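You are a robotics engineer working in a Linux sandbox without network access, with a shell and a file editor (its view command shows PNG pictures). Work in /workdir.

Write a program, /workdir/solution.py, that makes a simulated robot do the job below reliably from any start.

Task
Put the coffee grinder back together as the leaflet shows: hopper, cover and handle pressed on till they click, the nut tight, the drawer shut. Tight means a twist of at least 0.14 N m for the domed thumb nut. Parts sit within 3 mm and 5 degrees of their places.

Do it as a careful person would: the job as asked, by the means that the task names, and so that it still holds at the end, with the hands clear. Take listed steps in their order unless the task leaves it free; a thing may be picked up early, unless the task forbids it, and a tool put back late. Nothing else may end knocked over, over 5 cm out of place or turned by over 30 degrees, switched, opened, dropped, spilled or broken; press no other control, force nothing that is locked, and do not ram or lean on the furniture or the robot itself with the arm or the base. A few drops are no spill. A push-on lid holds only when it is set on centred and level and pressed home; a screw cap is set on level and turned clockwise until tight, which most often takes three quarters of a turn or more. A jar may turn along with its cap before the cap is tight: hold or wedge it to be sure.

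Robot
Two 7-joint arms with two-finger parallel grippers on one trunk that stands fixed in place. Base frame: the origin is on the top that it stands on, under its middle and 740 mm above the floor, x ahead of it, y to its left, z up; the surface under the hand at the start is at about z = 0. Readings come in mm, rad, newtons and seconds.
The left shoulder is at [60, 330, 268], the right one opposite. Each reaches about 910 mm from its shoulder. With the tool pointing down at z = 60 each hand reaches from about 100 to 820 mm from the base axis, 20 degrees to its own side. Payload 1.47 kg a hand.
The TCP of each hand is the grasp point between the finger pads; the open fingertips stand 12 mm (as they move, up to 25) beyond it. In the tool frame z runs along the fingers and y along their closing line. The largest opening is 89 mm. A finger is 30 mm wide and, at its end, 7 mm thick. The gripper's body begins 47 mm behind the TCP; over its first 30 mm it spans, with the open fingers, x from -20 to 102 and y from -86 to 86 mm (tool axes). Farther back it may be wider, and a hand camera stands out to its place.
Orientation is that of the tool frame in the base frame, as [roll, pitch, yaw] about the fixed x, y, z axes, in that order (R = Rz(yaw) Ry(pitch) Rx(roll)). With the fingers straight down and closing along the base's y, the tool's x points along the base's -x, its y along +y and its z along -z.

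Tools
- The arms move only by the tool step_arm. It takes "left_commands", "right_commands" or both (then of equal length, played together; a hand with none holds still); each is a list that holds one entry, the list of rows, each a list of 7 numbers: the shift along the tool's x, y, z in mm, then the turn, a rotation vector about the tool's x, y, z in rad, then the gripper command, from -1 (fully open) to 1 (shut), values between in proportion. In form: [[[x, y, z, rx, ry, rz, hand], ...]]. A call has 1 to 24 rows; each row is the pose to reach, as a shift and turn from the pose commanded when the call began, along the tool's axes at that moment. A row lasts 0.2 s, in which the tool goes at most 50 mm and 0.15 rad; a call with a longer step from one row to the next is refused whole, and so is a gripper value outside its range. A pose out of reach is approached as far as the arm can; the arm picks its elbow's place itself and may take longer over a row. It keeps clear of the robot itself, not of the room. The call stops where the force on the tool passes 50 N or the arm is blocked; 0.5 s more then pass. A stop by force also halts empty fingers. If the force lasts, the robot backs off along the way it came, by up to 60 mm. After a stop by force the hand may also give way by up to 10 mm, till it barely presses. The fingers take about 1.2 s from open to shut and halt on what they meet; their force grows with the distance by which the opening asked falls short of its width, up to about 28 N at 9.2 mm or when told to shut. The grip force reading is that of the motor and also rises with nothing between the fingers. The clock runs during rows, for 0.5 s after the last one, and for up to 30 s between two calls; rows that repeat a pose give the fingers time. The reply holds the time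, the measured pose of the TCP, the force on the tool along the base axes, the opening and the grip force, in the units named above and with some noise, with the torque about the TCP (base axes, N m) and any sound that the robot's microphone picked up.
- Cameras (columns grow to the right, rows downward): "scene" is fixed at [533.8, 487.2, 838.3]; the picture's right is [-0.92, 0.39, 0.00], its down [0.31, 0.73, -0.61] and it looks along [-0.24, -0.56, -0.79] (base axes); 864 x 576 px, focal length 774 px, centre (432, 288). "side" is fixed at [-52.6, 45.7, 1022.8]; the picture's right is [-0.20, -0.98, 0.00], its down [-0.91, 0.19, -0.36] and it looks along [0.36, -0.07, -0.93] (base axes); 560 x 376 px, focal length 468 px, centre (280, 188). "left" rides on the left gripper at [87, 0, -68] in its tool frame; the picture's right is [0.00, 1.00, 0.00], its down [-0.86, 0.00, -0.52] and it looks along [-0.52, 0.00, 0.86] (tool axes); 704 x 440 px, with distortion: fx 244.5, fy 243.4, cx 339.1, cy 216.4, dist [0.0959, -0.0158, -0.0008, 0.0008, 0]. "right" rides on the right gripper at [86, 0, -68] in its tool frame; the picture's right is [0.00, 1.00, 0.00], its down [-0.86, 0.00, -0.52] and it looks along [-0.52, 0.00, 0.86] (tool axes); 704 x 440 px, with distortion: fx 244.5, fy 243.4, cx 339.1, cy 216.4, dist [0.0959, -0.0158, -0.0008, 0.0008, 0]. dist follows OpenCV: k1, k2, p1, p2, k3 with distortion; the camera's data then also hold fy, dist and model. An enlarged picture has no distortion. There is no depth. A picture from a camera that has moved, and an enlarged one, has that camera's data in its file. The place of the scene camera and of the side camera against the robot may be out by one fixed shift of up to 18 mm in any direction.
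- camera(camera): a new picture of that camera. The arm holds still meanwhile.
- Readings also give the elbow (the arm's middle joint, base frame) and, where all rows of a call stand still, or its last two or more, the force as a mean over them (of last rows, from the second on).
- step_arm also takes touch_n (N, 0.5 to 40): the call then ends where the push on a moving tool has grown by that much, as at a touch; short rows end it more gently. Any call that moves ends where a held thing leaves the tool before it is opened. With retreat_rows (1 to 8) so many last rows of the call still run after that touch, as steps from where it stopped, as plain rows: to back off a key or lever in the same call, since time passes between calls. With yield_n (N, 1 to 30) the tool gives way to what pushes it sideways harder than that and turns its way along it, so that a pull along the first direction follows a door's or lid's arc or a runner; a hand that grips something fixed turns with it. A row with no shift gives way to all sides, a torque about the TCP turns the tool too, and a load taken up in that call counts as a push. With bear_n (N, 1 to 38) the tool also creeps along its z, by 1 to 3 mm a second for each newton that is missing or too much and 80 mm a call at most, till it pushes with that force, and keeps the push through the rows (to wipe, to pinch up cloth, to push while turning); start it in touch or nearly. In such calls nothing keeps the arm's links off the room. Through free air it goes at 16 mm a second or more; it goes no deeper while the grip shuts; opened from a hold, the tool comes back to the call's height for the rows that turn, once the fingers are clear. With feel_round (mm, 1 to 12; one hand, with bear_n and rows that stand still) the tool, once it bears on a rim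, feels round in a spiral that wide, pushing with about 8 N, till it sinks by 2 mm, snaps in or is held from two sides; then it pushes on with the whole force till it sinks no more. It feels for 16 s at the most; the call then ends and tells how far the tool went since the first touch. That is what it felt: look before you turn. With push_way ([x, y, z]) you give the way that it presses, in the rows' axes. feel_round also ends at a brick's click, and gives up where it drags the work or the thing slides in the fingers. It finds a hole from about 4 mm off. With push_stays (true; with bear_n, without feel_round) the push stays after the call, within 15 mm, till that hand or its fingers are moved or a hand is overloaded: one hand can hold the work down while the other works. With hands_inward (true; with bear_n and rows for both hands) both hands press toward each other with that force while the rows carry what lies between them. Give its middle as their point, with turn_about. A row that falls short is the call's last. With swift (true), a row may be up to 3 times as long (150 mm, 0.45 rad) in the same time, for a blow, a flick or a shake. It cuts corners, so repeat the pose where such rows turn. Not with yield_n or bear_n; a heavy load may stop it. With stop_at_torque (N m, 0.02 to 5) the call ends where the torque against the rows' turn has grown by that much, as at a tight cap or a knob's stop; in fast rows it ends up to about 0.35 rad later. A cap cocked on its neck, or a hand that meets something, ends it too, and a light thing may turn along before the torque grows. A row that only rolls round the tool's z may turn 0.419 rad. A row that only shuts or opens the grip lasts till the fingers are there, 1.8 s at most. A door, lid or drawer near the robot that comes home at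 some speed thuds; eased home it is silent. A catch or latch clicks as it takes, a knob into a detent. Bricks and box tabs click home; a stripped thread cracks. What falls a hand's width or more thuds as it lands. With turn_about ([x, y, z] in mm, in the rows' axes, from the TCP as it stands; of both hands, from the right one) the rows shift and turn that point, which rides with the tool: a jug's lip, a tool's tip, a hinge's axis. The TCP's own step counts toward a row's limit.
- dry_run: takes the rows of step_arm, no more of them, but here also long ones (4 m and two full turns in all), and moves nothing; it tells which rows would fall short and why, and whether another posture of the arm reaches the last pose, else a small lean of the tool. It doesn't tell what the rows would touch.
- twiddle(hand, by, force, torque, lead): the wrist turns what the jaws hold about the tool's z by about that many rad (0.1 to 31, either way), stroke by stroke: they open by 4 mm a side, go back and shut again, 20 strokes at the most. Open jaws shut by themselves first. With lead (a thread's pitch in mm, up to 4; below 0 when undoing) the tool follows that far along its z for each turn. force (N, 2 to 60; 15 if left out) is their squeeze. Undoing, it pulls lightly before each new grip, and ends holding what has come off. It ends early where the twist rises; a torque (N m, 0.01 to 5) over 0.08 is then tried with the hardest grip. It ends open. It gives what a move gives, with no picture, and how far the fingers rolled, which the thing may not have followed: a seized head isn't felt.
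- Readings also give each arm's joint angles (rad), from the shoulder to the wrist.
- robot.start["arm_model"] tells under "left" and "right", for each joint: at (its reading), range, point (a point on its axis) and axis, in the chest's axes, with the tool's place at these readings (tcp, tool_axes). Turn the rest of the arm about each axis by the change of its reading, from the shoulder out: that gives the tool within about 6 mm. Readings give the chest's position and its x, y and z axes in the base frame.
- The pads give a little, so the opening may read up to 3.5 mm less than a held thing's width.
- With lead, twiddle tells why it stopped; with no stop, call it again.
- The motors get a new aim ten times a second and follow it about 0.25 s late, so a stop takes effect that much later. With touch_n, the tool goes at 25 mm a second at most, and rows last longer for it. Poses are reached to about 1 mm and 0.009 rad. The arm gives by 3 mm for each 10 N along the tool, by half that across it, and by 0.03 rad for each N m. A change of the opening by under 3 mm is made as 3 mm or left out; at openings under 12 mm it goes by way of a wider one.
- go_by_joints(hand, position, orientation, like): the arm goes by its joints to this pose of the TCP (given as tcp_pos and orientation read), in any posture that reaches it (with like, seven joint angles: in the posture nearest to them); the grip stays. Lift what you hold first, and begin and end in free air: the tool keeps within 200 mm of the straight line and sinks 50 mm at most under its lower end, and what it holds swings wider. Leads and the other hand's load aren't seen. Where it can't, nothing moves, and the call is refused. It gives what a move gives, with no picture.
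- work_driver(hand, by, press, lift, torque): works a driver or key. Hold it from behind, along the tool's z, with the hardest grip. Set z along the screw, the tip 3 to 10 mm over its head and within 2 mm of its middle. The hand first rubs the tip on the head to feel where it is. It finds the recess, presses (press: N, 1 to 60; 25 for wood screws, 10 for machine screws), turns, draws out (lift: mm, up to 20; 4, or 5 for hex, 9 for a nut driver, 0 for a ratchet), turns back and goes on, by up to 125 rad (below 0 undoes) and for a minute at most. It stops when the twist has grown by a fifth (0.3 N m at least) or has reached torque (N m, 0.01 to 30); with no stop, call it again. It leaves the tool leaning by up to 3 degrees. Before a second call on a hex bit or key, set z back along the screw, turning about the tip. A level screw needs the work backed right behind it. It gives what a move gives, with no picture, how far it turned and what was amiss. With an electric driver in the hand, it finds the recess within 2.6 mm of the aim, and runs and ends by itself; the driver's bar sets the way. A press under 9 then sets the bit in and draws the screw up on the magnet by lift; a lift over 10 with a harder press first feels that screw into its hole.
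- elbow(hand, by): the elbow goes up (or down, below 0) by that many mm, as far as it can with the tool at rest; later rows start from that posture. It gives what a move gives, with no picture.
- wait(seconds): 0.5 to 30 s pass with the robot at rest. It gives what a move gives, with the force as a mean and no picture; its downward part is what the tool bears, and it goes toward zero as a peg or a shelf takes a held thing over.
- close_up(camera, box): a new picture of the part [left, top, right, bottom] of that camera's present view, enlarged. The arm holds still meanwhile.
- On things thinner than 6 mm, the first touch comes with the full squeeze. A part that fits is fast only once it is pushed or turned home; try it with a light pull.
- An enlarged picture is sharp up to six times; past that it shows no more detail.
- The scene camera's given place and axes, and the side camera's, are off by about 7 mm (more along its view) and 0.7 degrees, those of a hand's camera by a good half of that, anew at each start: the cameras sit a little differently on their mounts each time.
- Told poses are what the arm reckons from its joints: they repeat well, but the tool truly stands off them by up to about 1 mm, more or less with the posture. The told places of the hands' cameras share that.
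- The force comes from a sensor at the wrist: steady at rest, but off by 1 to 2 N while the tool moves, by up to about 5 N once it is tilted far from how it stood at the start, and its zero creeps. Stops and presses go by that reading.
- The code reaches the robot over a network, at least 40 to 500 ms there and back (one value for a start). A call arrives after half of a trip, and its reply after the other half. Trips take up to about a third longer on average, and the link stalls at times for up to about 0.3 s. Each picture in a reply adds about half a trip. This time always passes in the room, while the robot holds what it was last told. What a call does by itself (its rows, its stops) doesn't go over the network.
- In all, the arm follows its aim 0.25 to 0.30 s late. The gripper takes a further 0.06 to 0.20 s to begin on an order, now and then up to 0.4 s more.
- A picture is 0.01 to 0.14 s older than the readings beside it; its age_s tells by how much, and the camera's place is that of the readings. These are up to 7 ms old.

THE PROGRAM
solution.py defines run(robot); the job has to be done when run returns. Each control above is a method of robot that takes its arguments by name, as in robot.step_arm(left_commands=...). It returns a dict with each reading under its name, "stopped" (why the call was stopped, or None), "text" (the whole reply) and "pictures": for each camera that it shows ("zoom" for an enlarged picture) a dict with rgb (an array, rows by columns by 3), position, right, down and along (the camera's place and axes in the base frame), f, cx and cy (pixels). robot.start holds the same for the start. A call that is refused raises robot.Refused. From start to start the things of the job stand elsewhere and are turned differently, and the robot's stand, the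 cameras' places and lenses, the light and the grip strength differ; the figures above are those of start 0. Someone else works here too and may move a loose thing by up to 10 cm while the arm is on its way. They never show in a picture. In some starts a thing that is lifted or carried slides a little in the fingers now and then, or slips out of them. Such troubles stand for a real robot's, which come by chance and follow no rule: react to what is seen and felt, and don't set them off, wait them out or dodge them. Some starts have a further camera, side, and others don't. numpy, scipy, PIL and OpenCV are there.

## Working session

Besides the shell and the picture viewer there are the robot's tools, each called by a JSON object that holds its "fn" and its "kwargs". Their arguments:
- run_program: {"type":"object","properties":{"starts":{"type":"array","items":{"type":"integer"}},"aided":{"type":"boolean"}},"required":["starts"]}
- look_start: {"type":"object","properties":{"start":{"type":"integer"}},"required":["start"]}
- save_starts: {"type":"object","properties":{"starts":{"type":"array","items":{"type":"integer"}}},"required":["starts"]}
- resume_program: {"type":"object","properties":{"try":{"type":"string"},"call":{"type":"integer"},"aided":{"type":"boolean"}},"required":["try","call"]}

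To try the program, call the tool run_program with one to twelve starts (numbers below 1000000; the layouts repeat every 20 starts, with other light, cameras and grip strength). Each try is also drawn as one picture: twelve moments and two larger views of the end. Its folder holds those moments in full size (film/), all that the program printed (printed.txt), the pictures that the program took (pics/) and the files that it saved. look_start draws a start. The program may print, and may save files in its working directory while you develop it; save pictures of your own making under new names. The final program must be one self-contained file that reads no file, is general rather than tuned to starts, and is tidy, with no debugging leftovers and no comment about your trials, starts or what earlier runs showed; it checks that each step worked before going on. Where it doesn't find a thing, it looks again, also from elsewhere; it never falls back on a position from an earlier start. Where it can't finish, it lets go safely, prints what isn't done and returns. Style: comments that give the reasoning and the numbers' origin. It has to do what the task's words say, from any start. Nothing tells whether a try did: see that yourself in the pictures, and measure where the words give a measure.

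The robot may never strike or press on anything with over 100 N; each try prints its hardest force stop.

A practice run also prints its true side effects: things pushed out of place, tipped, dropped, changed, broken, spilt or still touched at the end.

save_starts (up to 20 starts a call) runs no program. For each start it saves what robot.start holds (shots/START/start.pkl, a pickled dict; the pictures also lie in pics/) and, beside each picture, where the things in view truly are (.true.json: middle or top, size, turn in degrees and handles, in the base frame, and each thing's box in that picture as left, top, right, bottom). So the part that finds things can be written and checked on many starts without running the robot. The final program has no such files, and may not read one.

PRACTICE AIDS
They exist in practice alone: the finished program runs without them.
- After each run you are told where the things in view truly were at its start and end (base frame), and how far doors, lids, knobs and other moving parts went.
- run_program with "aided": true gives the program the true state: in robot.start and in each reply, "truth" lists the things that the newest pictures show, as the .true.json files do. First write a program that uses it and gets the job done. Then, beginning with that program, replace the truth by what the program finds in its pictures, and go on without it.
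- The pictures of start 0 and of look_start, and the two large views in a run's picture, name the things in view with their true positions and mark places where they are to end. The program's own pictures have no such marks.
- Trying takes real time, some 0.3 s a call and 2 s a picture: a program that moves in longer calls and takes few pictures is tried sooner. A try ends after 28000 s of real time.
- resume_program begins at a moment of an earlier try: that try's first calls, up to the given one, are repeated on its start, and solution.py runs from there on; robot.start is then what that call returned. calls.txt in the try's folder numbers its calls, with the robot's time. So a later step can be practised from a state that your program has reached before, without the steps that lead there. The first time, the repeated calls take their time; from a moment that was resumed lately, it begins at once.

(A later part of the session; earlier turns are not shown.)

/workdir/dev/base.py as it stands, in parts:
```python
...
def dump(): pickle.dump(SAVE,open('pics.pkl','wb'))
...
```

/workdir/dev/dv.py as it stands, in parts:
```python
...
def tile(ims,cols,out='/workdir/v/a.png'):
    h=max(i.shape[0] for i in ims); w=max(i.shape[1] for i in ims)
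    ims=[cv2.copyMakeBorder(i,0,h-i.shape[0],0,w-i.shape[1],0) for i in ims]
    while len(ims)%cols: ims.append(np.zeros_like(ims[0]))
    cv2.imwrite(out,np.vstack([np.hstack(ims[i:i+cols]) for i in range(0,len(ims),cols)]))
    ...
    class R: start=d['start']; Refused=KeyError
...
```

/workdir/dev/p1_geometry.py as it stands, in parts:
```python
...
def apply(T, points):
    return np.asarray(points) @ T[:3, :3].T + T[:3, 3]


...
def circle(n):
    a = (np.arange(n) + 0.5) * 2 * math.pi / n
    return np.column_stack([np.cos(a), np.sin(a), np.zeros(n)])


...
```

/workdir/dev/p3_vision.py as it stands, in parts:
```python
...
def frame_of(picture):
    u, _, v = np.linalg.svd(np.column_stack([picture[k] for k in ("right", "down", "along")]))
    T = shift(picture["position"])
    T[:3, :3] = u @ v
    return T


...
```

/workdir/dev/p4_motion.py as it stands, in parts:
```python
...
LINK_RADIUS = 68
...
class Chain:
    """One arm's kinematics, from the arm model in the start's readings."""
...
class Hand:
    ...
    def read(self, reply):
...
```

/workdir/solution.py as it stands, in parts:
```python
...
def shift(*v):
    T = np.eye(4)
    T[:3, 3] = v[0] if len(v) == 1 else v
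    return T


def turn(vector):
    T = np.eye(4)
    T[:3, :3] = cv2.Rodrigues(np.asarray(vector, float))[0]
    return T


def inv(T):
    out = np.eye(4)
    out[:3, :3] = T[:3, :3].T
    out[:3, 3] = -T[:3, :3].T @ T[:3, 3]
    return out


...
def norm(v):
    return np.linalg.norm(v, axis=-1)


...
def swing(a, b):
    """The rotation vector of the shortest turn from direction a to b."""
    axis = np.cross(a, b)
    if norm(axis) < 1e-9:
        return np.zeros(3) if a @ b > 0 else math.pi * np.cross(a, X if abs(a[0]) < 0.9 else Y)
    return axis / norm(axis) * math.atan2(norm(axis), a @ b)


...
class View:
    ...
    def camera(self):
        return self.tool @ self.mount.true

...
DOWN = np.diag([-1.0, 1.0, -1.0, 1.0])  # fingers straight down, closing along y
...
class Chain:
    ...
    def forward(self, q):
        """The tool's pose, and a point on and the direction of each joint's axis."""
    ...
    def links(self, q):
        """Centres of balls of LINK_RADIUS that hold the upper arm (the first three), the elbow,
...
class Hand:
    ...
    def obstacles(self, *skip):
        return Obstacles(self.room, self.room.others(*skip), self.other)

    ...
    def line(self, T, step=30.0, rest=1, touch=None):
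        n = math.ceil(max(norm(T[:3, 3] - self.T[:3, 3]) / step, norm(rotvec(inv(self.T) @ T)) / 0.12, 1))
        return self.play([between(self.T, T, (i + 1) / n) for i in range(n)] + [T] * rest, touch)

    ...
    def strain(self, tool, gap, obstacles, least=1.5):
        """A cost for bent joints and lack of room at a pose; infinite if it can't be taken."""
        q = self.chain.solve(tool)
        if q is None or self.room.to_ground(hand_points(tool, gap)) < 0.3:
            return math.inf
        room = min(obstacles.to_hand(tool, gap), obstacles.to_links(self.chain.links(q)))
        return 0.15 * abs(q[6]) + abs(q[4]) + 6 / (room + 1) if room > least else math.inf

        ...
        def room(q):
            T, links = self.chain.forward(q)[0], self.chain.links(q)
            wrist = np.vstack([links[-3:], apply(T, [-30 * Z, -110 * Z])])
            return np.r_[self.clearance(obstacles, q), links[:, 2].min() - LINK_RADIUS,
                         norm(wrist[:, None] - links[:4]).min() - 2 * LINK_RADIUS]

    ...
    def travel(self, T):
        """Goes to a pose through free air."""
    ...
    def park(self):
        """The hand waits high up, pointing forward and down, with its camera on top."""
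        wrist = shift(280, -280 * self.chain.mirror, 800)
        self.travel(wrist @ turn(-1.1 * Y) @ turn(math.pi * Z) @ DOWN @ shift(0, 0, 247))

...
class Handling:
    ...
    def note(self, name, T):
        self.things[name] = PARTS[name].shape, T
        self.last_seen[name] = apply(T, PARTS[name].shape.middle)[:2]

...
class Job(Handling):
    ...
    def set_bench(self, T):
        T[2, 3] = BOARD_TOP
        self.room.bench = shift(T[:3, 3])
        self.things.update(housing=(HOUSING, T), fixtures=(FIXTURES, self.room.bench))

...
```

View /workdir/v/a.png

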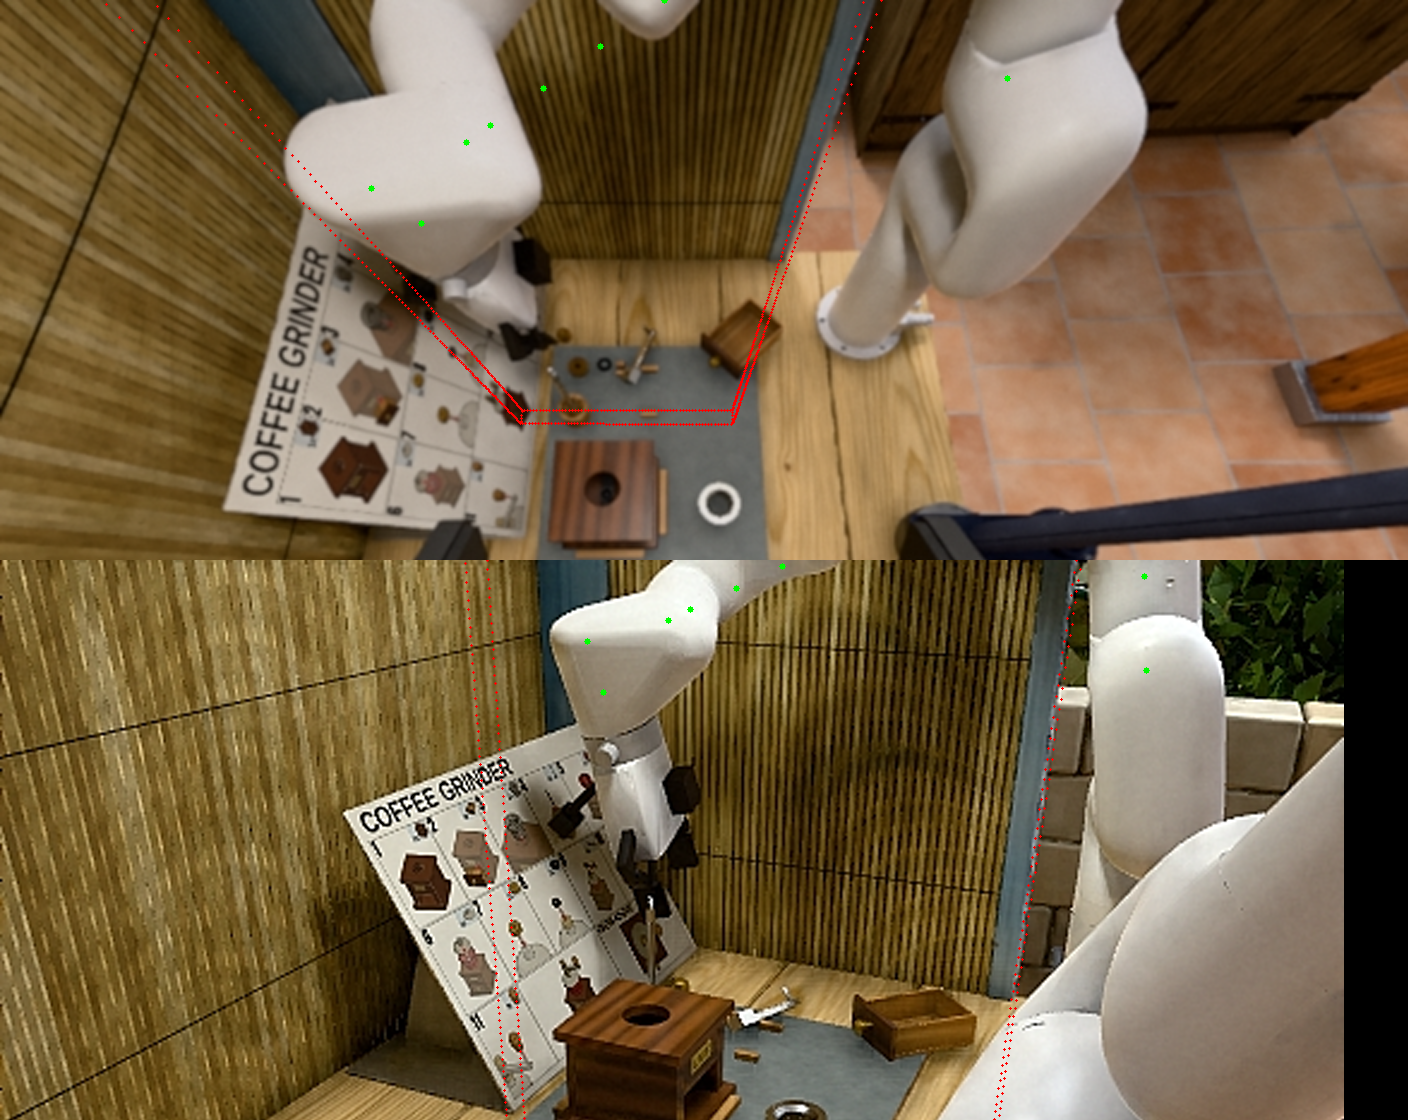

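```bash
cd /workdir; cat > dev/x1.py <<'E'
np.set_printoptions(suppress=True,precision=2,linewidth=200)
import pickle
def run(robot):
    job=Job(robot); job.set_bench(shift(420,-55,10)); h=job.helper; l=job.hand
    job.note('spindle',job.room.bench@shift(55,-125,0))
    h.line(shift(280,-280,560)@DOWN,40); h.park()
    def aim(eye,at):
        best=None
        for roll in np.arange(24)*math.pi/12:
            C=shift(eye)@turn(swing(Z,(np.array(at,float)-eye)/norm(np.array(at,float)-eye)))@turn(roll*Z)
            T=C@inv(l.mount.told); s=l.strain(T,89,l.obstacles(),25)
            if s<math.inf and (best is None or s<best[0]): best=s,T
        return best and best[1]
    out=[]
    l.travel(shift(250,330,560)@DOWN)
    q=np.array([0.45,0.3,0.15,1.5,0,1.2,-0.3]); h.travel(h.chain.forward(q)[0])
    for eye in ([330,150,800],[250,130,560],[560,120,800],[100,130,800],[250,100,300],[600,100,560]):
        T=aim(np.array(eye,float),h.chain.links(h.q)[6])
        if T is None: print('no',eye); continue
        try: l.travel(T)
        except Trouble as e: print(e); continue
        r=robot.camera(camera='left'); out.append((r['pictures']['left'],h.q,l.q,'right'))
    for cam in ('scene','side'):
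        if cam in robot.start['pictures']:
            r=robot.camera(camera=cam); out.append((r['pictures'][cam],h.q,l.q,'both'))
    pickle.dump((robot.start,out),open('arm.pkl','wb'))
E
cat dev/p[1-7]*.py dev/x1.py > solution.py
```

```text
(no output)
```

{"fn": "run_program", "kwargs": {"starts": [0], "aided": true}}

```text
start 0: the program crashed; ended at 8 s after 4 calls; force stops 0; side effects: none; picture: runs/044_start0/film.png
truly, at the start (base frame, mm): grounds drawer middle [342.0, -329.0, 19.0], turned 88.0 degrees; burr ring middle [486.0, 87.0, 26.0], turned -170.0 degrees; burr spindle middle [475.0, -180.0, 86.0], turned -90.0 degrees; knurled collar middle [475.0, -250.0, 20.0], turned -90.0 degrees; fibre washer middle [415.0, -250.0, 20.0], turned -90.0 degrees; grinder crank middle [430.0, -324.0, 18.0], turned -95.0 degrees; bean hopper middle [217.0, -45.0, 32.0], turned 67.0 degrees; hopper cover middle [318.0, 223.0, 20.0], turned -85.0 degrees; domed thumb nut middle [402.0, -197.0, 20.0], turned -85.0 degrees; crank handle middle [507.0, 165.0, 27.0], turned -77.0 degrees; grinder housing middle [420.0, -55.0, 58.0], turned -90.0 degrees; coffee grinder work board middle [365.0, -55.0, 21.0], turned -90.0 degrees; coffee grinder leaflet middle [636.0, -199.0, 133.0], turned -89.0 degrees
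truly, at the end (base frame, mm): grounds drawer middle [342.0, -329.0, 19.0], turned 88.0 degrees; burr ring middle [486.0, 87.0, 26.0], turned -170.0 degrees; burr spindle middle [475.0, -180.0, 86.0], turned -90.0 degrees; knurled collar middle [475.0, -250.0, 20.0], turned -90.0 degrees; fibre washer middle [415.0, -250.0, 20.0], turned -90.0 degrees; grinder crank middle [430.0, -324.0, 18.0], turned -95.0 degrees; bean hopper middle [217.0, -45.0, 32.0], turned 67.0 degrees; hopper cover middle [318.0, 223.0, 20.0], turned -85.0 degrees; domed thumb nut middle [402.0, -197.0, 20.0], turned -85.0 degrees; crank handle middle [507.0, 165.0, 27.0], turned -77.0 degrees; grinder housing middle [420.0, -55.0, 58.0], turned -90.0 degrees; coffee grinder work board middle [365.0, -55.0, 21.0], turned -90.0 degrees; coffee grinder leaflet middle [636.0, -199.0, 133.0], turned -89.0 degrees
Traceback (most recent call last):
  File "solution.py", line 2107, in run
    l.travel(shift(250,330,560)@DOWN)
    ~~~~~~~~^^^^^^^^^^^^^^^^^^^^^^^^^
  File "solution.py", line 917, in travel
    raise NoRoom("there is no room for the hand")
<run_path>.NoRoom: there is no room for the hand
```

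```bash
cd /workdir; sed -i 's/l.travel(shift(250,330,560)@DOWN)/l.park()/' dev/x1.py; cat dev/p[1-7]*.py dev/x1.py > solution.py
```

```text
(no output)
```

{"fn": "run_program", "kwargs": {"starts": [0], "aided": true}}

```text
start 0: the program ran to its end; ended at 56 s after 37 calls; force stops 0; side effects: none; picture: runs/045_start0/film.png
truly, at the start (base frame, mm): grounds drawer middle [342.0, -329.0, 19.0], turned 88.0 degrees; burr ring middle [486.0, 87.0, 26.0], turned -170.0 degrees; burr spindle middle [475.0, -180.0, 86.0], turned -90.0 degrees; knurled collar middle [475.0, -250.0, 20.0], turned -90.0 degrees; fibre washer middle [415.0, -250.0, 20.0], turned -90.0 degrees; grinder crank middle [430.0, -324.0, 18.0], turned -95.0 degrees; bean hopper middle [217.0, -45.0, 32.0], turned 67.0 degrees; hopper cover middle [318.0, 223.0, 20.0], turned -85.0 degrees; domed thumb nut middle [402.0, -197.0, 20.0], turned -85.0 degrees; crank handle middle [507.0, 165.0, 27.0], turned -77.0 degrees; grinder housing middle [420.0, -55.0, 58.0], turned -90.0 degrees; coffee grinder work board middle [365.0, -55.0, 21.0], turned -90.0 degrees; coffee grinder leaflet middle [636.0, -199.0, 133.0], turned -89.0 degrees
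truly, at the end (base frame, mm): grounds drawer middle [342.0, -329.0, 19.0], turned 88.0 degrees; burr ring middle [486.0, 87.0, 26.0], turned -170.0 degrees; burr spindle middle [475.0, -180.0, 86.0], turned -90.0 degrees; knurled collar middle [475.0, -250.0, 20.0], turned -90.0 degrees; fibre washer middle [415.0, -250.0, 20.0], turned -90.0 degrees; grinder crank middle [430.0, -324.0, 18.0], turned -95.0 degrees; bean hopper middle [217.0, -45.0, 32.0], turned 67.0 degrees; hopper cover middle [318.0, 223.0, 20.0], turned -85.0 degrees; domed thumb nut middle [402.0, -197.0, 20.0], turned -85.0 degrees; crank handle middle [507.0, 165.0, 27.0], turned -77.0 degrees; grinder housing middle [420.0, -55.0, 58.0], turned -90.0 degrees; coffee grinder leaflet middle [636.0, -199.0, 133.0], turned -89.0 degrees; coffee grinder work board middle [365.0, -55.0, 21.0], turned -90.0 degrees
```

```bash
cd /workdir; cat > dev/t25.py <<'E'
exec(open('/workdir/dev/dv.py').read())
start,out=pickle.load(open('runs/045_start0/arm.pkl','rb')); ch={s:Chain(start,s) for s in('left','right')}
def proj(pic,P):
    C=frame_of(pic); p=apply(inv(C),P); p=p[p[:,2]>30]; p=p[norm(p[:,:2]/p[:,2:])<1.7]
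    if not len(p): return np.zeros((0,2))
    K=np.array([[pic['f'],0,pic['cx']],[0,pic.get('fy',pic['f']),pic['cy']],[0,0,1]])
    return cv2.projectPoints(p,np.zeros(3),np.zeros(3),K,np.array(pic.get('dist',[0]*5),float))[0][:,0]
ims=[]
for pic,qr,ql,w in out:
    k=700/pic['rgb'].shape[1]; im=cv2.resize(np.ascontiguousarray(pic['rgb'][:,:,::-1]),None,fx=k,fy=k)
    for side,q in (('right',qr),('left',ql))[:1+(w=='both')]:
        m=np.zeros(im.shape[:2],np.uint8); eye=np.array(pic['position'])
        for c in ch[side].links(q):
            d=c-eye; R=turn(swing(Z,d/norm(d)))[:3,:3]; r=LINK_RADIUS/math.sqrt(max(1-(LINK_RADIUS/norm(d))**2,.1))
            u=proj(pic,c+circle(24)@R.T*r)
            if len(u)>3: cv2.fillConvexPoly(m,(u*k).astype(np.int32),255)
        cv2.drawContours(im,cv2.findContours(m,cv2.RETR_LIST,cv2.CHAIN_APPROX_NONE)[0],-1,(0,200,0),1)
        T,pts,ax=ch[side].forward(q)
        for j,u in enumerate(proj(pic,pts)): cv2.circle(im,tuple((u*k).astype(int)),2,(0,0,255),-1)
        for u in proj(pic,pts[3]+np.outer([25,50,75,100,125],ax[3])): cv2.circle(im,tuple((u*k).astype(int)),2,(255,0,0),-1)
    ims.append(im)
print(ch['right'].forward(out[0][1])[1:],ch['left'].forward(out[0][2])[1:])
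tile(ims,2)
E
python3 dev/t25.py
```

```text
(array([[  60.33, -329.88,  267.9 ],
       [  60.33, -329.88,  267.9 ],
       [ 137.21, -293.19,  548.21],
       [ 178.5 , -264.51,  533.19],
       [ 469.74,  -68.31,  531.66],
       [ 469.74,  -68.31,  531.66],
       [ 541.77,  -15.17,  447.04]]), array([[ 0.  ,  0.  ,  1.  ],
       [-0.43,  0.9 ,  0.  ],
       [ 0.26,  0.13,  0.96],
       [-0.56,  0.83,  0.04],
       [ 0.8 ,  0.55, -0.22],
       [-0.56,  0.83,  0.04],
       [ 0.1 ,  0.12, -0.99]])) (array([[  60.07,  330.12,  267.9 ],
       [  60.07,  330.12,  267.9 ],
       [-128.88,  265.24,  482.34],
       [ -90.49,  270.6 ,  517.75],
       [ 136.97,  296.08,  783.99],
       [ 136.97,  296.08,  783.99],
       [ 228.56,  213.83,  790.31]]), array([[ 0.  ,  0.  , -1.  ],
       [-0.32,  0.95,  0.  ],
       [ 0.64,  0.22, -0.73],
       [-0.22,  0.97,  0.1 ],
       [-0.79, -0.12, -0.6 ],
       [ 0.48,  0.48, -0.74],
       [-0.3 ,  0.88,  0.38]]))
```

View /workdir/v/a.png

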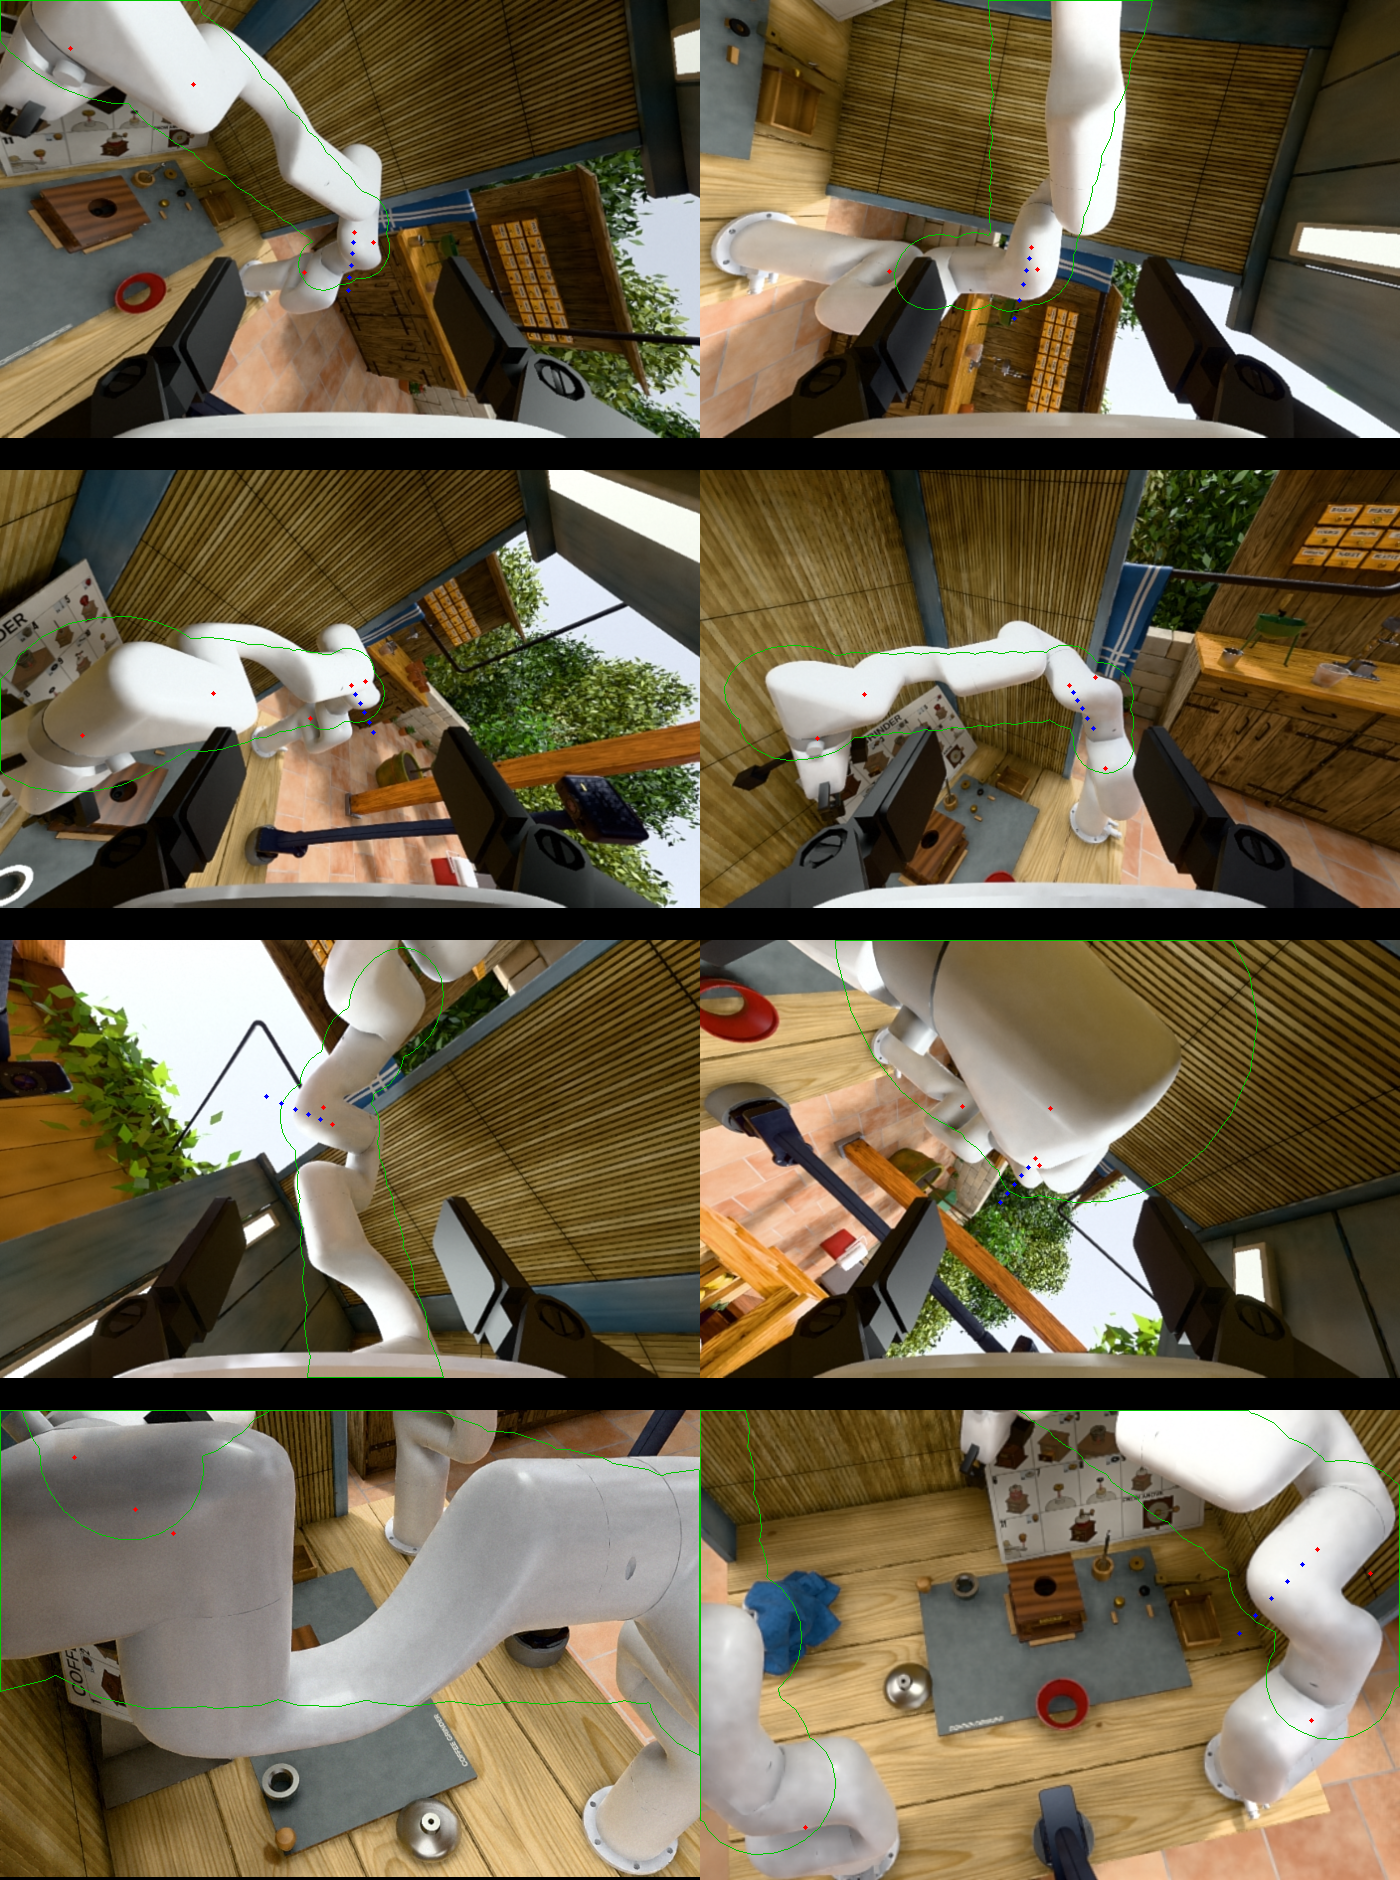

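```bash
cd /workdir; sed -n '282,337p' runs/042_start42/printed.txt | cut -c1-330 | sed 's/housing \[[^|]*| hopper[^|]*| cover[^|]*|//' ; grep -h "peek" runs/03[567]_start0/printed.txt | sed 's/housing \[[^|]*| hopper[^|]*| cover[^|]*|//' | cut -c1-200 | tail -20; cat dev/p1_geometry.py | sed -n 1,240p
```

```text
[955 1817s] ===== nut
[965 1835s]  fit look_closely nut 0.40 e96 [ 421.4 -179.3   17.9] y0.0 t0.4 moved [-0.3  0.7  2.1] 1.9deg TRUE [420.0, -180.0, 20.0] y-90.0 t0
[965 1835s]  fit levelled nut 0.38 e88 [ 421.4 -179.5   19.5] y0.0 t0.0 moved [ 0.  -0.2  0. ] 0.0deg TRUE [420.0, -180.0, 20.0] y-90.0 t0
[965 1835s]  random route left 4
[977 1857s]  fit see_housing housing 0.32 e146 [422.  -54.4  58. ] y0.5 t0.0 moved [0.2 0.  0.5] 0.0deg TRUE [421.0, -55.0, 58.0] y-90.0 t0
[983 1867s]  fit see_spindle spindle 0.25 e9 [422.2 -55.3 138.8] y-90.1 t0.5 moved [ 0.2 -0.9 -0.4] 7.3deg TRUE [421.0, -55.0, 139.0] y-91.0 t1
[983 1867s] spindle tip [ 0.47 -1.3   0.  ] [421.9 -54.6  62.9] y-119.9 t0.5 TRUE [421.0, -55.0, 139.0] y-91.0 t1
[983 1867s] pick nut lean 0.40 cost 3.2 gap 38 w 21.6 [-1.2   0.69 30.97]
[985 1876s]  random route left 5
[991 1892s]  fit pick nut 0.45 e38 [ 422.6 -179.6   19.5] y0.0 t0.0 moved [ 1.1 -0.1  0. ] 0.0deg TRUE [420.0, -180.0, 20.0] y-90.0 t0
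[1003 1908s]  fit seen_in_hand nut 0.45 e23 [ 423.5 -178.2   19.1] y0.1 t1.1 moved [ 0.9  1.2 -0.9] 1.1deg TRUE [421.0, -178.0, 20.0] y-89.0 t0
[1004 1911s]  gap 21.8
[1004 1911s]  random route left 2
[1007 1915s]  fit seen_in_hand nut 0.35 e17 [423.4 -53.8 245.5] y-14.8 t0.7 moved [0.  0.3 0.5] 0.5deg TRUE [421.0, -54.0, 246.0] y-104.0 t0
[1007 1915s]  load [-0.  0.  0.] y-0.0 t0.0 21.8 TRUE [421.0, -54.0, 246.0] y-104.0 t0
[1008 1917s]   force [421.6 -54.7 267.8] [ 0.1  0.2 -0.5]
[1013 1925s]  fed nut [-0.1  0.1  0.9]
[1022 1938s]  fit look_closely nut 0.46 e119 [421.8 -54.1 217.6] y-14.8 t0.5 moved [-0.5  1.4 -1.8] 0.6deg TRUE [421.0, -54.0, 219.0] y-104.0 t0
[1028 1949s]  fit look_closely crank 0.32 e170 [422.  -92.  200.2] y-89.5 t3.7 moved [-0.7  0.4  0.3] 1.0deg TRUE [421.0, -92.0, 201.0] y-90.0 t4
[1049 2052s] twiddle 20.944 7 [421.3, -54.8, 232.9] [-0.3, 0.2, -0.5] [-0.03, -0.04, 0.01] 32.6 -2.749 R [0.0, 0.4, 0.4] 
[1050 2052s]   peek  spindle [421.0, -55.0, 139.0] y-97.0 t1 | crank [422.0, -92.0, 202.0] y-89.0 t1 | nut [422.0, -56.0, 216.0] y144.0 t1 | handle [262.0, 36.0, 27.0] y101.0 t0
[1055 2118s] twiddle 15.708 6 [421.2, -55.6, 229.8] [-0.1, 0.3, -0.7] [-0.04, -0.02, 0.01] 32.6 -2.751 R [0.0, 0.4, 0.4] 
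[1056 2118s]   peek  spindle [421.0, -55.0, 139.0] y-97.0 t0 | crank [422.0, -92.0, 202.0] y-88.0 t1 | nut [421.0, -55.0, 214.0] y-32.0 t0 | handle [262.0, 36.0, 27.0] y101.0 t0
[1059 2157s] STOP twiddle it turns too hard, or the strokes slip, at about 0.19 N m
[1059 2157s] twiddle 3.194 4 [422.1, -55.9, 230.0] [0.0, 0.5, -0.4] [-0.07, 0.0, 0.0] 33.7 -0.394 R [0.4, 0.2, 0.4] 
[1060 2157s]   peek  spindle [422.0, -55.0, 139.0] y-102.0 t0 | crank [423.0, -92.0, 202.0] y-88.0 t0 | nut [422.0, -55.0, 214.0] y75.0 t0 | handle [262.0, 36.0, 27.0] y101.0 t0
[1065 2175s] STOP twiddle the twist at the wrist rose to the torque asked for
[1065 2175s] twiddle 0.297 2 [422.1, -56.0, 229.9] [0.0, 0.4, -0.4] [-0.07, 0.0, 0.01] 32.6 -0.742 R [0.3, 0.4, 0.2] 
[1066 2175s]   peek  spindle [422.0, -55.0, 139.0] y-102.0 t1 | crank [424.0, -92.0, 202.0] y-87.0 t1 | nut [422.0, -55.0, 214.0] y55.0 t1 | handle [262.0, 36.0, 27.0] y101.0 t0
[1072 2185s]  random route right 4
[1077 2193s]   peek  spindle [422.0, -55.0, 139.0] y-102.0 t1 | crank [424.0, -92.0, 202.0] y-87.0 t1 | nut [422.0, -55.0, 214.0] y55.0 t1 | handle [262.0, 36.0, 27.0] y101.0 t0
[1084 2208s]  fit look_closely nut 0.40 e95 [423.4 -55.7 213. ] y-14.8 t0.3 moved [ 1.6 -1.6 -4.6] 0.3deg TRUE [422.0, -55.0, 214.0] y55.0 t1
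[1085 2210s] CHECKPOINT 9 real 3757 cpu 325
[1085 2210s] ===== handle
[1092 2221s]  fit look_closely handle 0.63 e184 [263.1  36.3  26.1] y-0.0 t0.4 moved [2.  1.2 3. ] 0.3deg TRUE [262.0, 36.0, 27.0] y101.0 t0
[1092 2221s]  fit levelled handle 0.60 e172 [263.3  36.3  27.2] y-0.0 t0.0 moved [ 0.2 -0.   0. ] 0.0deg TRUE [262.0, 36.0, 27.0] y101.0 t0
[1098 2234s]  fit look_closely crank 0.34 e183 [425.1 -92.1 202.2] y-86.4 t0.1 moved [2.4 0.5 0. ] 3.0deg TRUE [424.0, -92.0, 202.0] y-87.0 t1
[1098 2234s] pick handle lean 0.00 cost 0.4 gap 45 w 29 [ 0.    0.   37.68]
[1104 2246s]  fit pick handle 0.67 e71 [264.1  36.1  27.2] y-0.0 t0.0 moved [ 0.8 -0.2  0. ] 0.0deg TRUE [262.0, 36.0, 27.0] y101.0 t0
[1116 2262s]  fit seen_in_hand handle 0.58 e42 [265.   37.3  27. ] y-0.1 t1.3 moved [ 1.4  0.9 -0.2] 1.4deg TRUE [263.0, 37.0, 27.0] y102.0 t1
[1117 2264s]  gap 27.9
[1121 2270s]  fit seen_in_hand handle 0.58 e41 [ 429.  -129.6  253.6] y0.0 t1.3 moved [-0.3 -0.   0.6] 0.4deg TRUE [427.0, -130.0, 254.0] y102.0 t1
[1121 2270s]  load [0. 0. 0.] y0.0 t0.0 27.9 TRUE [427.0, -130.0, 254.0] y102.0 t1
[1122 2272s]   force [ 427.3 -130.3  273.8] [ 0.   0.4 -0.8]
[1128 2285s]  fed handle [ 0.4 -0.2  1.7]
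[1137 2301s]  fit look_closely handle 0.50 e135 [ 428.3 -130.9  215.4] y-0.1 t0.3 moved [ 0.4  0.7 -0.7] 0.4deg TRUE [427.0, -131.0, 216.0] y101.0 t1
[1153 2336s]   pinch 47 46.2 [ 418.6 -133.   212. ] [ 0.  0. -1.] [ 0.4  0.7 -1.7] 0.0
[1156 2342s]   pinch 41 42.8 [ 418.6 -133.   211.9] [-0.  0. -1.] [ 0.4  0.6 -2.3] 5.1
[1157 2344s] HEARD snap
[1159 2347s]   pinch 38 42.2 [ 418.5 -133.   211.7] [-0.  0. -1.] [ 0.4  0.6 -1.5] 8.3
[1169 2364s]  fit look_closely handle 0.65 e190 [ 428.5 -130.7  214.1] y-0.1 t0.7 moved [ 0.1  0.2 -1.3] 0.5deg TRUE [428.0, -131.0, 215.0] y101.0 t1
[1170 2364s]   peek  spindle [422.0, -55.0, 139.0] y-101.0 t1 | crank [425.0, -92.0, 202.0] y-86.0 t1 | nut [422.0, -56.0, 214.0] y57.0 t1 | handle [428.0, -131.0, 215.0] y101.0 t1
[1171 2367s] CHECKPOINT 10 real 4019 cpu 347
[1171 2367s] ===== last check
[1172 2367s]   peek  spindle [422.0, -55.0, 139.0] y-101.0 t1 | crank [425.0, -92.0, 202.0] y-86.0 t1 | nut [422.0, -56.0, 214.0] y57.0 t1 | handle [428.0, -131.0, 215.0] y101.0 t1
[1175 2372s] CHECKPOINT 11 real 4027 cpu 348
[853 1524s]   peek  spindle [421.0, -56.0, 139.0] y-102.0 t1 | crank [422.0, -93.0, 202.0] y-88.0 t1 | nut [421.0, -57.0, 214.0] y92.0 t1 | handle [507.0, 165.0, 27.0] y-77.0 t0
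[859 1541s]   peek  spindle [421.0, -56.0, 139.0] y-103.0 t1 | crank [422.0, -94.0, 202.0] y-89.0 t1 | nut [421.0, -57.0, 214.0] y72.0 t1 | handle [507.0, 165.0, 27.0] y-77.0 t0
[873 1561s]   peek  spindle [421.0, -56.0, 139.0] y-103.0 t1 | crank [422.0, -94.0, 202.0] y-89.0 t1 | nut [421.0, -57.0, 214.0] y72.0 t1 | handle [507.0, 165.0, 27.0] y-77.0 t0
[963 1696s]   peek  spindle [421.0, -56.0, 140.0] y-103.0 t1 | crank [422.0, -94.0, 203.0] y-88.0 t1 | nut [421.0, -57.0, 215.0] y73.0 t1 | handle [423.0, -133.0, 216.0] y-152.0 t1
[838 1419s]   peek  spindle [422.0, -55.0, 139.0] y-100.0 t0 | crank [421.0, -92.0, 203.0] y-91.0 t0 | nut [422.0, -55.0, 216.0] y158.0 t0 | handle [507.0, 165.0, 27.0] y-77.0 t0
[844 1483s]   peek  spindle [422.0, -55.0, 139.0] y-100.0 t0 | crank [421.0, -92.0, 203.0] y-91.0 t0 | nut [422.0, -55.0, 214.0] y-16.0 t0 | handle [507.0, 165.0, 27.0] y-77.0 t0
[847 1521s]   peek  spindle [422.0, -55.0, 139.0] y-103.0 t1 | crank [423.0, -93.0, 202.0] y-89.0 t1 | nut [422.0, -56.0, 214.0] y88.0 t1 | handle [507.0, 165.0, 27.0] y-77.0 t0
[853 1538s]   peek  spindle [421.0, -55.0, 139.0] y-105.0 t1 | crank [421.0, -93.0, 202.0] y-90.0 t1 | nut [421.0, -56.0, 214.0] y70.0 t1 | handle [507.0, 165.0, 27.0] y-77.0 t0
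[858 1543s]   peek  spindle [421.0, -55.0, 140.0] y-100.0 t1 | crank [423.0, -93.0, 202.0] y-88.0 t1 | nut [421.0, -56.0, 214.0] y74.0 t1 | handle [507.0, 165.0, 27.0] y-77.0 t0
[861 1545s]   peek  spindle [421.0, -55.0, 140.0] y-98.0 t1 | crank [422.0, -93.0, 202.0] y-87.0 t1 | nut [421.0, -56.0, 214.0] y77.0 t1 | handle [507.0, 165.0, 27.0] y-77.0 t0
[864 1547s]   peek  spindle [421.0, -55.0, 140.0] y-97.0 t1 | crank [423.0, -93.0, 202.0] y-88.0 t1 | nut [421.0, -56.0, 214.0] y80.0 t1 | handle [507.0, 165.0, 27.0] y-77.0 t0
[867 1550s]   peek  spindle [421.0, -55.0, 139.0] y-97.0 t1 | crank [423.0, -93.0, 202.0] y-87.0 t1 | nut [421.0, -56.0, 214.0] y83.0 t1 | handle [507.0, 165.0, 27.0] y-77.0 t0
[870 1552s]   peek  spindle [422.0, -55.0, 139.0] y-96.0 t1 | crank [423.0, -93.0, 202.0] y-88.0 t1 | nut [421.0, -56.0, 214.0] y86.0 t1 | handle [507.0, 165.0, 27.0] y-77.0 t0
[883 1571s]   peek  spindle [421.0, -55.0, 139.0] y-101.0 t1 | crank [422.0, -93.0, 202.0] y-88.0 t1 | nut [421.0, -56.0, 214.0] y85.0 t1 | handle [507.0, 165.0, 27.0] y-77.0 t0
[948 1674s]   peek  spindle [422.0, -56.0, 140.0] y-103.0 t1 | crank [423.0, -94.0, 203.0] y-89.0 t1 | nut [422.0, -57.0, 215.0] y85.0 t1 | handle [423.0, -132.0, 217.0] y-151.0 t1
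[962 1699s]   peek  spindle [422.0, -56.0, 140.0] y-103.0 t1 | crank [423.0, -94.0, 203.0] y-89.0 t1 | nut [422.0, -57.0, 215.0] y84.0 t1 | handle [423.0, -133.0, 217.0] y-156.0 t1
[976 1724s]   peek  spindle [422.0, -56.0, 140.0] y-104.0 t1 | crank [422.0, -94.0, 203.0] y-89.0 t1 | nut [422.0, -57.0, 215.0] y84.0 t1 | handle [423.0, -133.0, 217.0] y-157.0 t1
[990 1748s]   peek  spindle [421.0, -56.0, 140.0] y-104.0 t1 | crank [422.0, -94.0, 203.0] y-90.0 t1 | nut [422.0, -57.0, 215.0] y84.0 t1 | handle [422.0, -133.0, 217.0] y-160.0 t1
[1004 1773s]   peek  spindle [422.0, -56.0, 140.0] y-106.0 t1 | crank [421.0, -94.0, 203.0] y-92.0 t1 | nut [422.0, -57.0, 215.0] y82.0 t1 | handle [420.0, -133.0, 217.0] y-164.0 t1
[1019 1798s]   peek  spindle [422.0, -57.0, 140.0] y-106.0 t1 | crank [422.0, -95.0, 203.0] y-92.0 t1 | nut [423.0, -58.0, 215.0] y81.0 t1 | handle [420.0, -134.0, 217.0] y-170.0 t1
import itertools
import math
import re

import cv2
import numpy as np
from scipy.spatial import cKDTree
from scipy.spatial.transform import Rotation

# ============================================================================
# Poses: 4 x 4 matrices, in mm and rad
# ============================================================================

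X, Y, Z = np.eye(3)


def shift(*v):
    T = np.eye(4)
    T[:3, 3] = v[0] if len(v) == 1 else v
    return T


def turn(vector):
    T = np.eye(4)
    T[:3, :3] = cv2.Rodrigues(np.asarray(vector, float))[0]
    return T


def inv(T):
    out = np.eye(4)
    out[:3, :3] = T[:3, :3].T
    out[:3, 3] = -T[:3, :3].T @ T[:3, 3]
    return out


def apply(T, points):
    return np.asarray(points) @ T[:3, :3].T + T[:3, 3]


def rotvec(T):
    return Rotation.from_matrix(T[:3, :3]).as_rotvec()


def norm(v):
    return np.linalg.norm(v, axis=-1)


def about(point, vector):
    """A turn about an axis through a point."""
    return shift(point) @ turn(vector) @ shift(-np.asarray(point, float))


def swing(a, b):
    """The rotation vector of the shortest turn from direction a to b."""
    axis = np.cross(a, b)
    if norm(axis) < 1e-9:
        return np.zeros(3) if a @ b > 0 else math.pi * np.cross(a, X if abs(a[0]) < 0.9 else Y)
    return axis / norm(axis) * math.atan2(norm(axis), a @ b)


def between(A, B, share):
    T = A @ turn(share * rotvec(inv(A) @ B))
    T[:3, 3] = A[:3, 3] + share * (B[:3, 3] - A[:3, 3])
    return T


def tilt_of(T):
    return math.acos(np.clip(T[2, 2], -1, 1))


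def yaw_of(T):
    return math.atan2(T[1, 0], T[0, 0])


def wrap(angle):
    return (angle + math.pi) % (2 * math.pi) - math.pi


def circle(n):
    a = (np.arange(n) + 0.5) * 2 * math.pi / n
    return np.column_stack([np.cos(a), np.sin(a), np.zeros(n)])


def spaced(a, b, step):
    n = max(1, round(float(norm(np.subtract(b, a))) / step))
    return np.add(a, np.outer((np.arange(n) + 0.5) / n, np.subtract(b, a)))


# ============================================================================
# Shapes: unions of boxes and turned solids
# ============================================================================

class Box:
    def __init__(self, x, y, z):
        self.lo, self.hi = np.sort(np.array([x, y, z], float), axis=1).T

    def distance(self, P):
        """Signed distance, below zero inside."""
        d = np.maximum(self.lo - P, P - self.hi)
        return norm(np.maximum(d, 0)) + np.minimum(d.max(-1), 0)

    def hides(self, P, eye):
        ray = eye - P
        ray = np.where(np.abs(ray) < 1e-9, 1e-9, ray)
        a, b = (self.lo + 0.1 - P) / ray, (self.hi - 0.1 - P) / ray
        return np.maximum(np.minimum(a, b).max(1), 0) < np.minimum(np.maximum(a, b).min(1), 1)

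    def corners(self):
        return np.array(list(itertools.product(*zip(self.lo, self.hi))))

    def surface(self, step):
        axes = [np.linspace(a, b, 2 + int((b - a) / step)) for a, b in zip(self.lo, self.hi)]
        P = np.stack(np.meshgrid(*axes), -1).reshape(-1, 3)
        return P[self.distance(P) > -1e-6]

    def lines(self):
        return [(a, b) for a, b in itertools.combinations(self.corners(), 2) if np.sum(a != b) == 1]


class Lathe:
    """A closed (radius, height) outline, counter-clockwise, turned about the z axis of frame."""

    def __init__(self, outline, frame=np.eye(4)):
        self.a = np.array(outline, float)
        self.b = np.roll(self.a, -1, 0)
        along = self.b - self.a
        self.normal = np.column_stack([along[:, 1], -along[:, 0]]) / norm(along)[:, None]
        self.frame, self.back = frame, inv(frame)

    def distance(self, P):
        P = apply(self.back, P)
        q = np.stack([norm(P[:, :2]), P[:, 2]], -1)[:, None] - self.a
        e = self.b - self.a
        d = norm(q - e * np.clip((q * e).sum(-1) / (e * e).sum(-1), 0, 1)[..., None])
        level = (q[..., 1] >= 0) != (q[..., 1] >= e[:, 1])
        crossed = level & ((e[:, 0] * q[..., 1] - e[:, 1] * q[..., 0]) * e[:, 1] > 0)
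        return d[:, self.a[:, 0] + self.b[:, 0] > 0].min(1) * np.where(crossed.sum(1) % 2, -1, 1)

    def hides(self, P, eye):
        """Whether the ray to the eye crosses one of the cones or flat rings of the surface."""
        P = apply(self.back, P)
        D = apply(self.back, eye) - P
        D /= norm(D)[:, None]
        hidden = np.zeros(len(P), bool)
        with np.errstate(all="ignore"):
            for (r0, z0), (r1, z1) in zip(self.a, self.b):
                if z0 == z1:
                    t = (z0 - P[:, 2]) / D[:, 2]
                    r = norm(P[:, :2] + t[:, None] * D[:, :2])
                    hidden |= (t > 0.3) & ((r - r0) * (r - r1) < 0)
                elif r0 + r1 > 0:
                    k = (r1 - r0) / (z1 - z0)
                    r, dr = r0 + k * (P[:, 2] - z0), k * D[:, 2]
                    a = (D[:, :2] ** 2).sum(1) - dr ** 2
                    b = (P[:, :2] * D[:, :2]).sum(1) - r * dr
                    root = np.sqrt(b * b - a * ((P[:, :2] ** 2).sum(1) - r ** 2))
                    for t in ((-b - root) / a, (-b + root) / a):
                        z = P[:, 2] + t * D[:, 2]
                        hidden |= (t > 0.3) & ((z - z0) * (z - z1) < 0)
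        return hidden

    def rings(self, rows, step):
        """Points round the axis for each (radius, height), their outward directions and rows."""
        out = [circle(max(8, round(2 * math.pi * r / step))) for r, _ in rows]
        row = np.repeat(np.arange(len(rows)), [len(c) for c in out])
        out = np.vstack(out)
        return out * rows[row, :1] + rows[row, 1:] * Z, out, row

    def surface(self, step):
        rows = [self.a] + [spaced(a, b, step) for a, b in zip(self.a, self.b) if a[0] + b[0] > 0]
        return apply(self.frame, self.rings(np.vstack(rows), step)[0])

    def edges(self, eye, step):
        """Creases (bends of over 35 degrees) and the outline as seen from the eye."""
        eye = apply(self.back, eye)
        P, out, row = self.rings(self.a, step)
        faces = [((out * n[:, :1] + n[:, 1:] * Z) * (eye - P)).sum(1) > 0
                 for n in (self.normal[row], self.normal[row - 1])]
        crease = (self.normal[row] * self.normal[row - 1]).sum(1) < 0.82
        keep = (self.a[row, 0] > 0) & ((faces[0] != faces[1]) | (crease & faces[0]))
        points, tangents = [P[keep]], [np.cross(Z, out[keep])]
        for a, b, n in zip(self.a, self.b, self.normal):
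            if n[0] > 0.05 and norm(eye[:2]) > 0:
                c = (n[0] * a[0] - n[1] * (eye[2] - a[1])) / (n[0] * norm(eye[:2]))
                for side in (-1, 1) if abs(c) < 1 else ():
                    angle = math.atan2(eye[1], eye[0]) + side * math.acos(c)
                    way = np.array([math.cos(angle), math.sin(angle), 0])
                    p, q = way * a[0] + a[1] * Z, way * b[0] + b[1] * Z
                    points.append(spaced(p, q, step))
                    tangents.append(np.tile((q - p) / norm(q - p), (len(points[-1]), 1)))
        return apply(self.frame, np.vstack(points)), np.vstack(tangents) @ self.frame[:3, :3].T


class Shape:
    """Solids, and further visible lines (marks: polylines). Edges are sampled every step mm."""

    def __init__(self, solids, step=2.0, marks=()):
        self.solids, self.step = solids, step
        self.lathes = [s for s in solids if isinstance(s, Lathe)]
        points, tangents = [np.zeros((0, 3))], [np.zeros((0, 3))]
        for a, b in [line for s in solids if isinstance(s, Box) for line in s.lines()]:
            P, t = spaced(a, b, step), (b - a) / norm(b - a)
            # A box's edge shows where one or three of the four quarters round it are solid.
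            u, v = np.roll(t, 1), np.roll(t, 2)
            solid = sum((self.distance(P + 0.2 * (i * u + j * v)) < 0).astype(int)
                        for i in (-1, 1) for j in (-1, 1))
            points.append(P[solid % 2 == 1])
            tangents.append(np.tile(t, (len(points[-1]), 1)))
        for mark in marks:
            for a, b in zip(np.array(mark[:-1], float), np.array(mark[1:], float)):
                points.append(spaced(a, b, step))
                tangents.append(np.tile((b - a) / norm(b - a), (len(points[-1]), 1)))
        self.points, self.tangents = np.vstack(points), np.vstack(tangents)
        self.cloud = np.vstack([s.surface(max(step, 2.5)) for s in solids])
        self.middle = (self.cloud.min(0) + self.cloud.max(0)) / 2
        self.radius = norm(self.cloud - self.middle).max()

    def distance(self, P):
        return np.min([s.distance(P) for s in self.solids], 0)

    def hides(self, P, eye):
        return np.any([s.hides(P, eye) for s in self.solids], 0)

    def edges(self, eye):
        """Points and directions of the edges that an eye at this place sees."""
        found = [(self.points, self.tangents)] + [s.edges(eye, self.step) for s in self.lathes]
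        P, T = (np.vstack(part) for part in zip(*found))
        sight = (eye - P) / norm(eye - P)[:, None]
        keep = ~self.hides(P, eye) & (np.abs((sight * T).sum(1)) < 0.94)
        return P[keep], T[keep]


def ring_mark(radius, z, n=40):
    points = circle(n) * radius + z * Z
    return np.vstack([points, points[:1]])


def square_mark(half, z):
    return [(half * i, half * j, z) for i, j in ((1, 1), (-1, 1), (-1, -1), (1, -1), (1, 1))]
```

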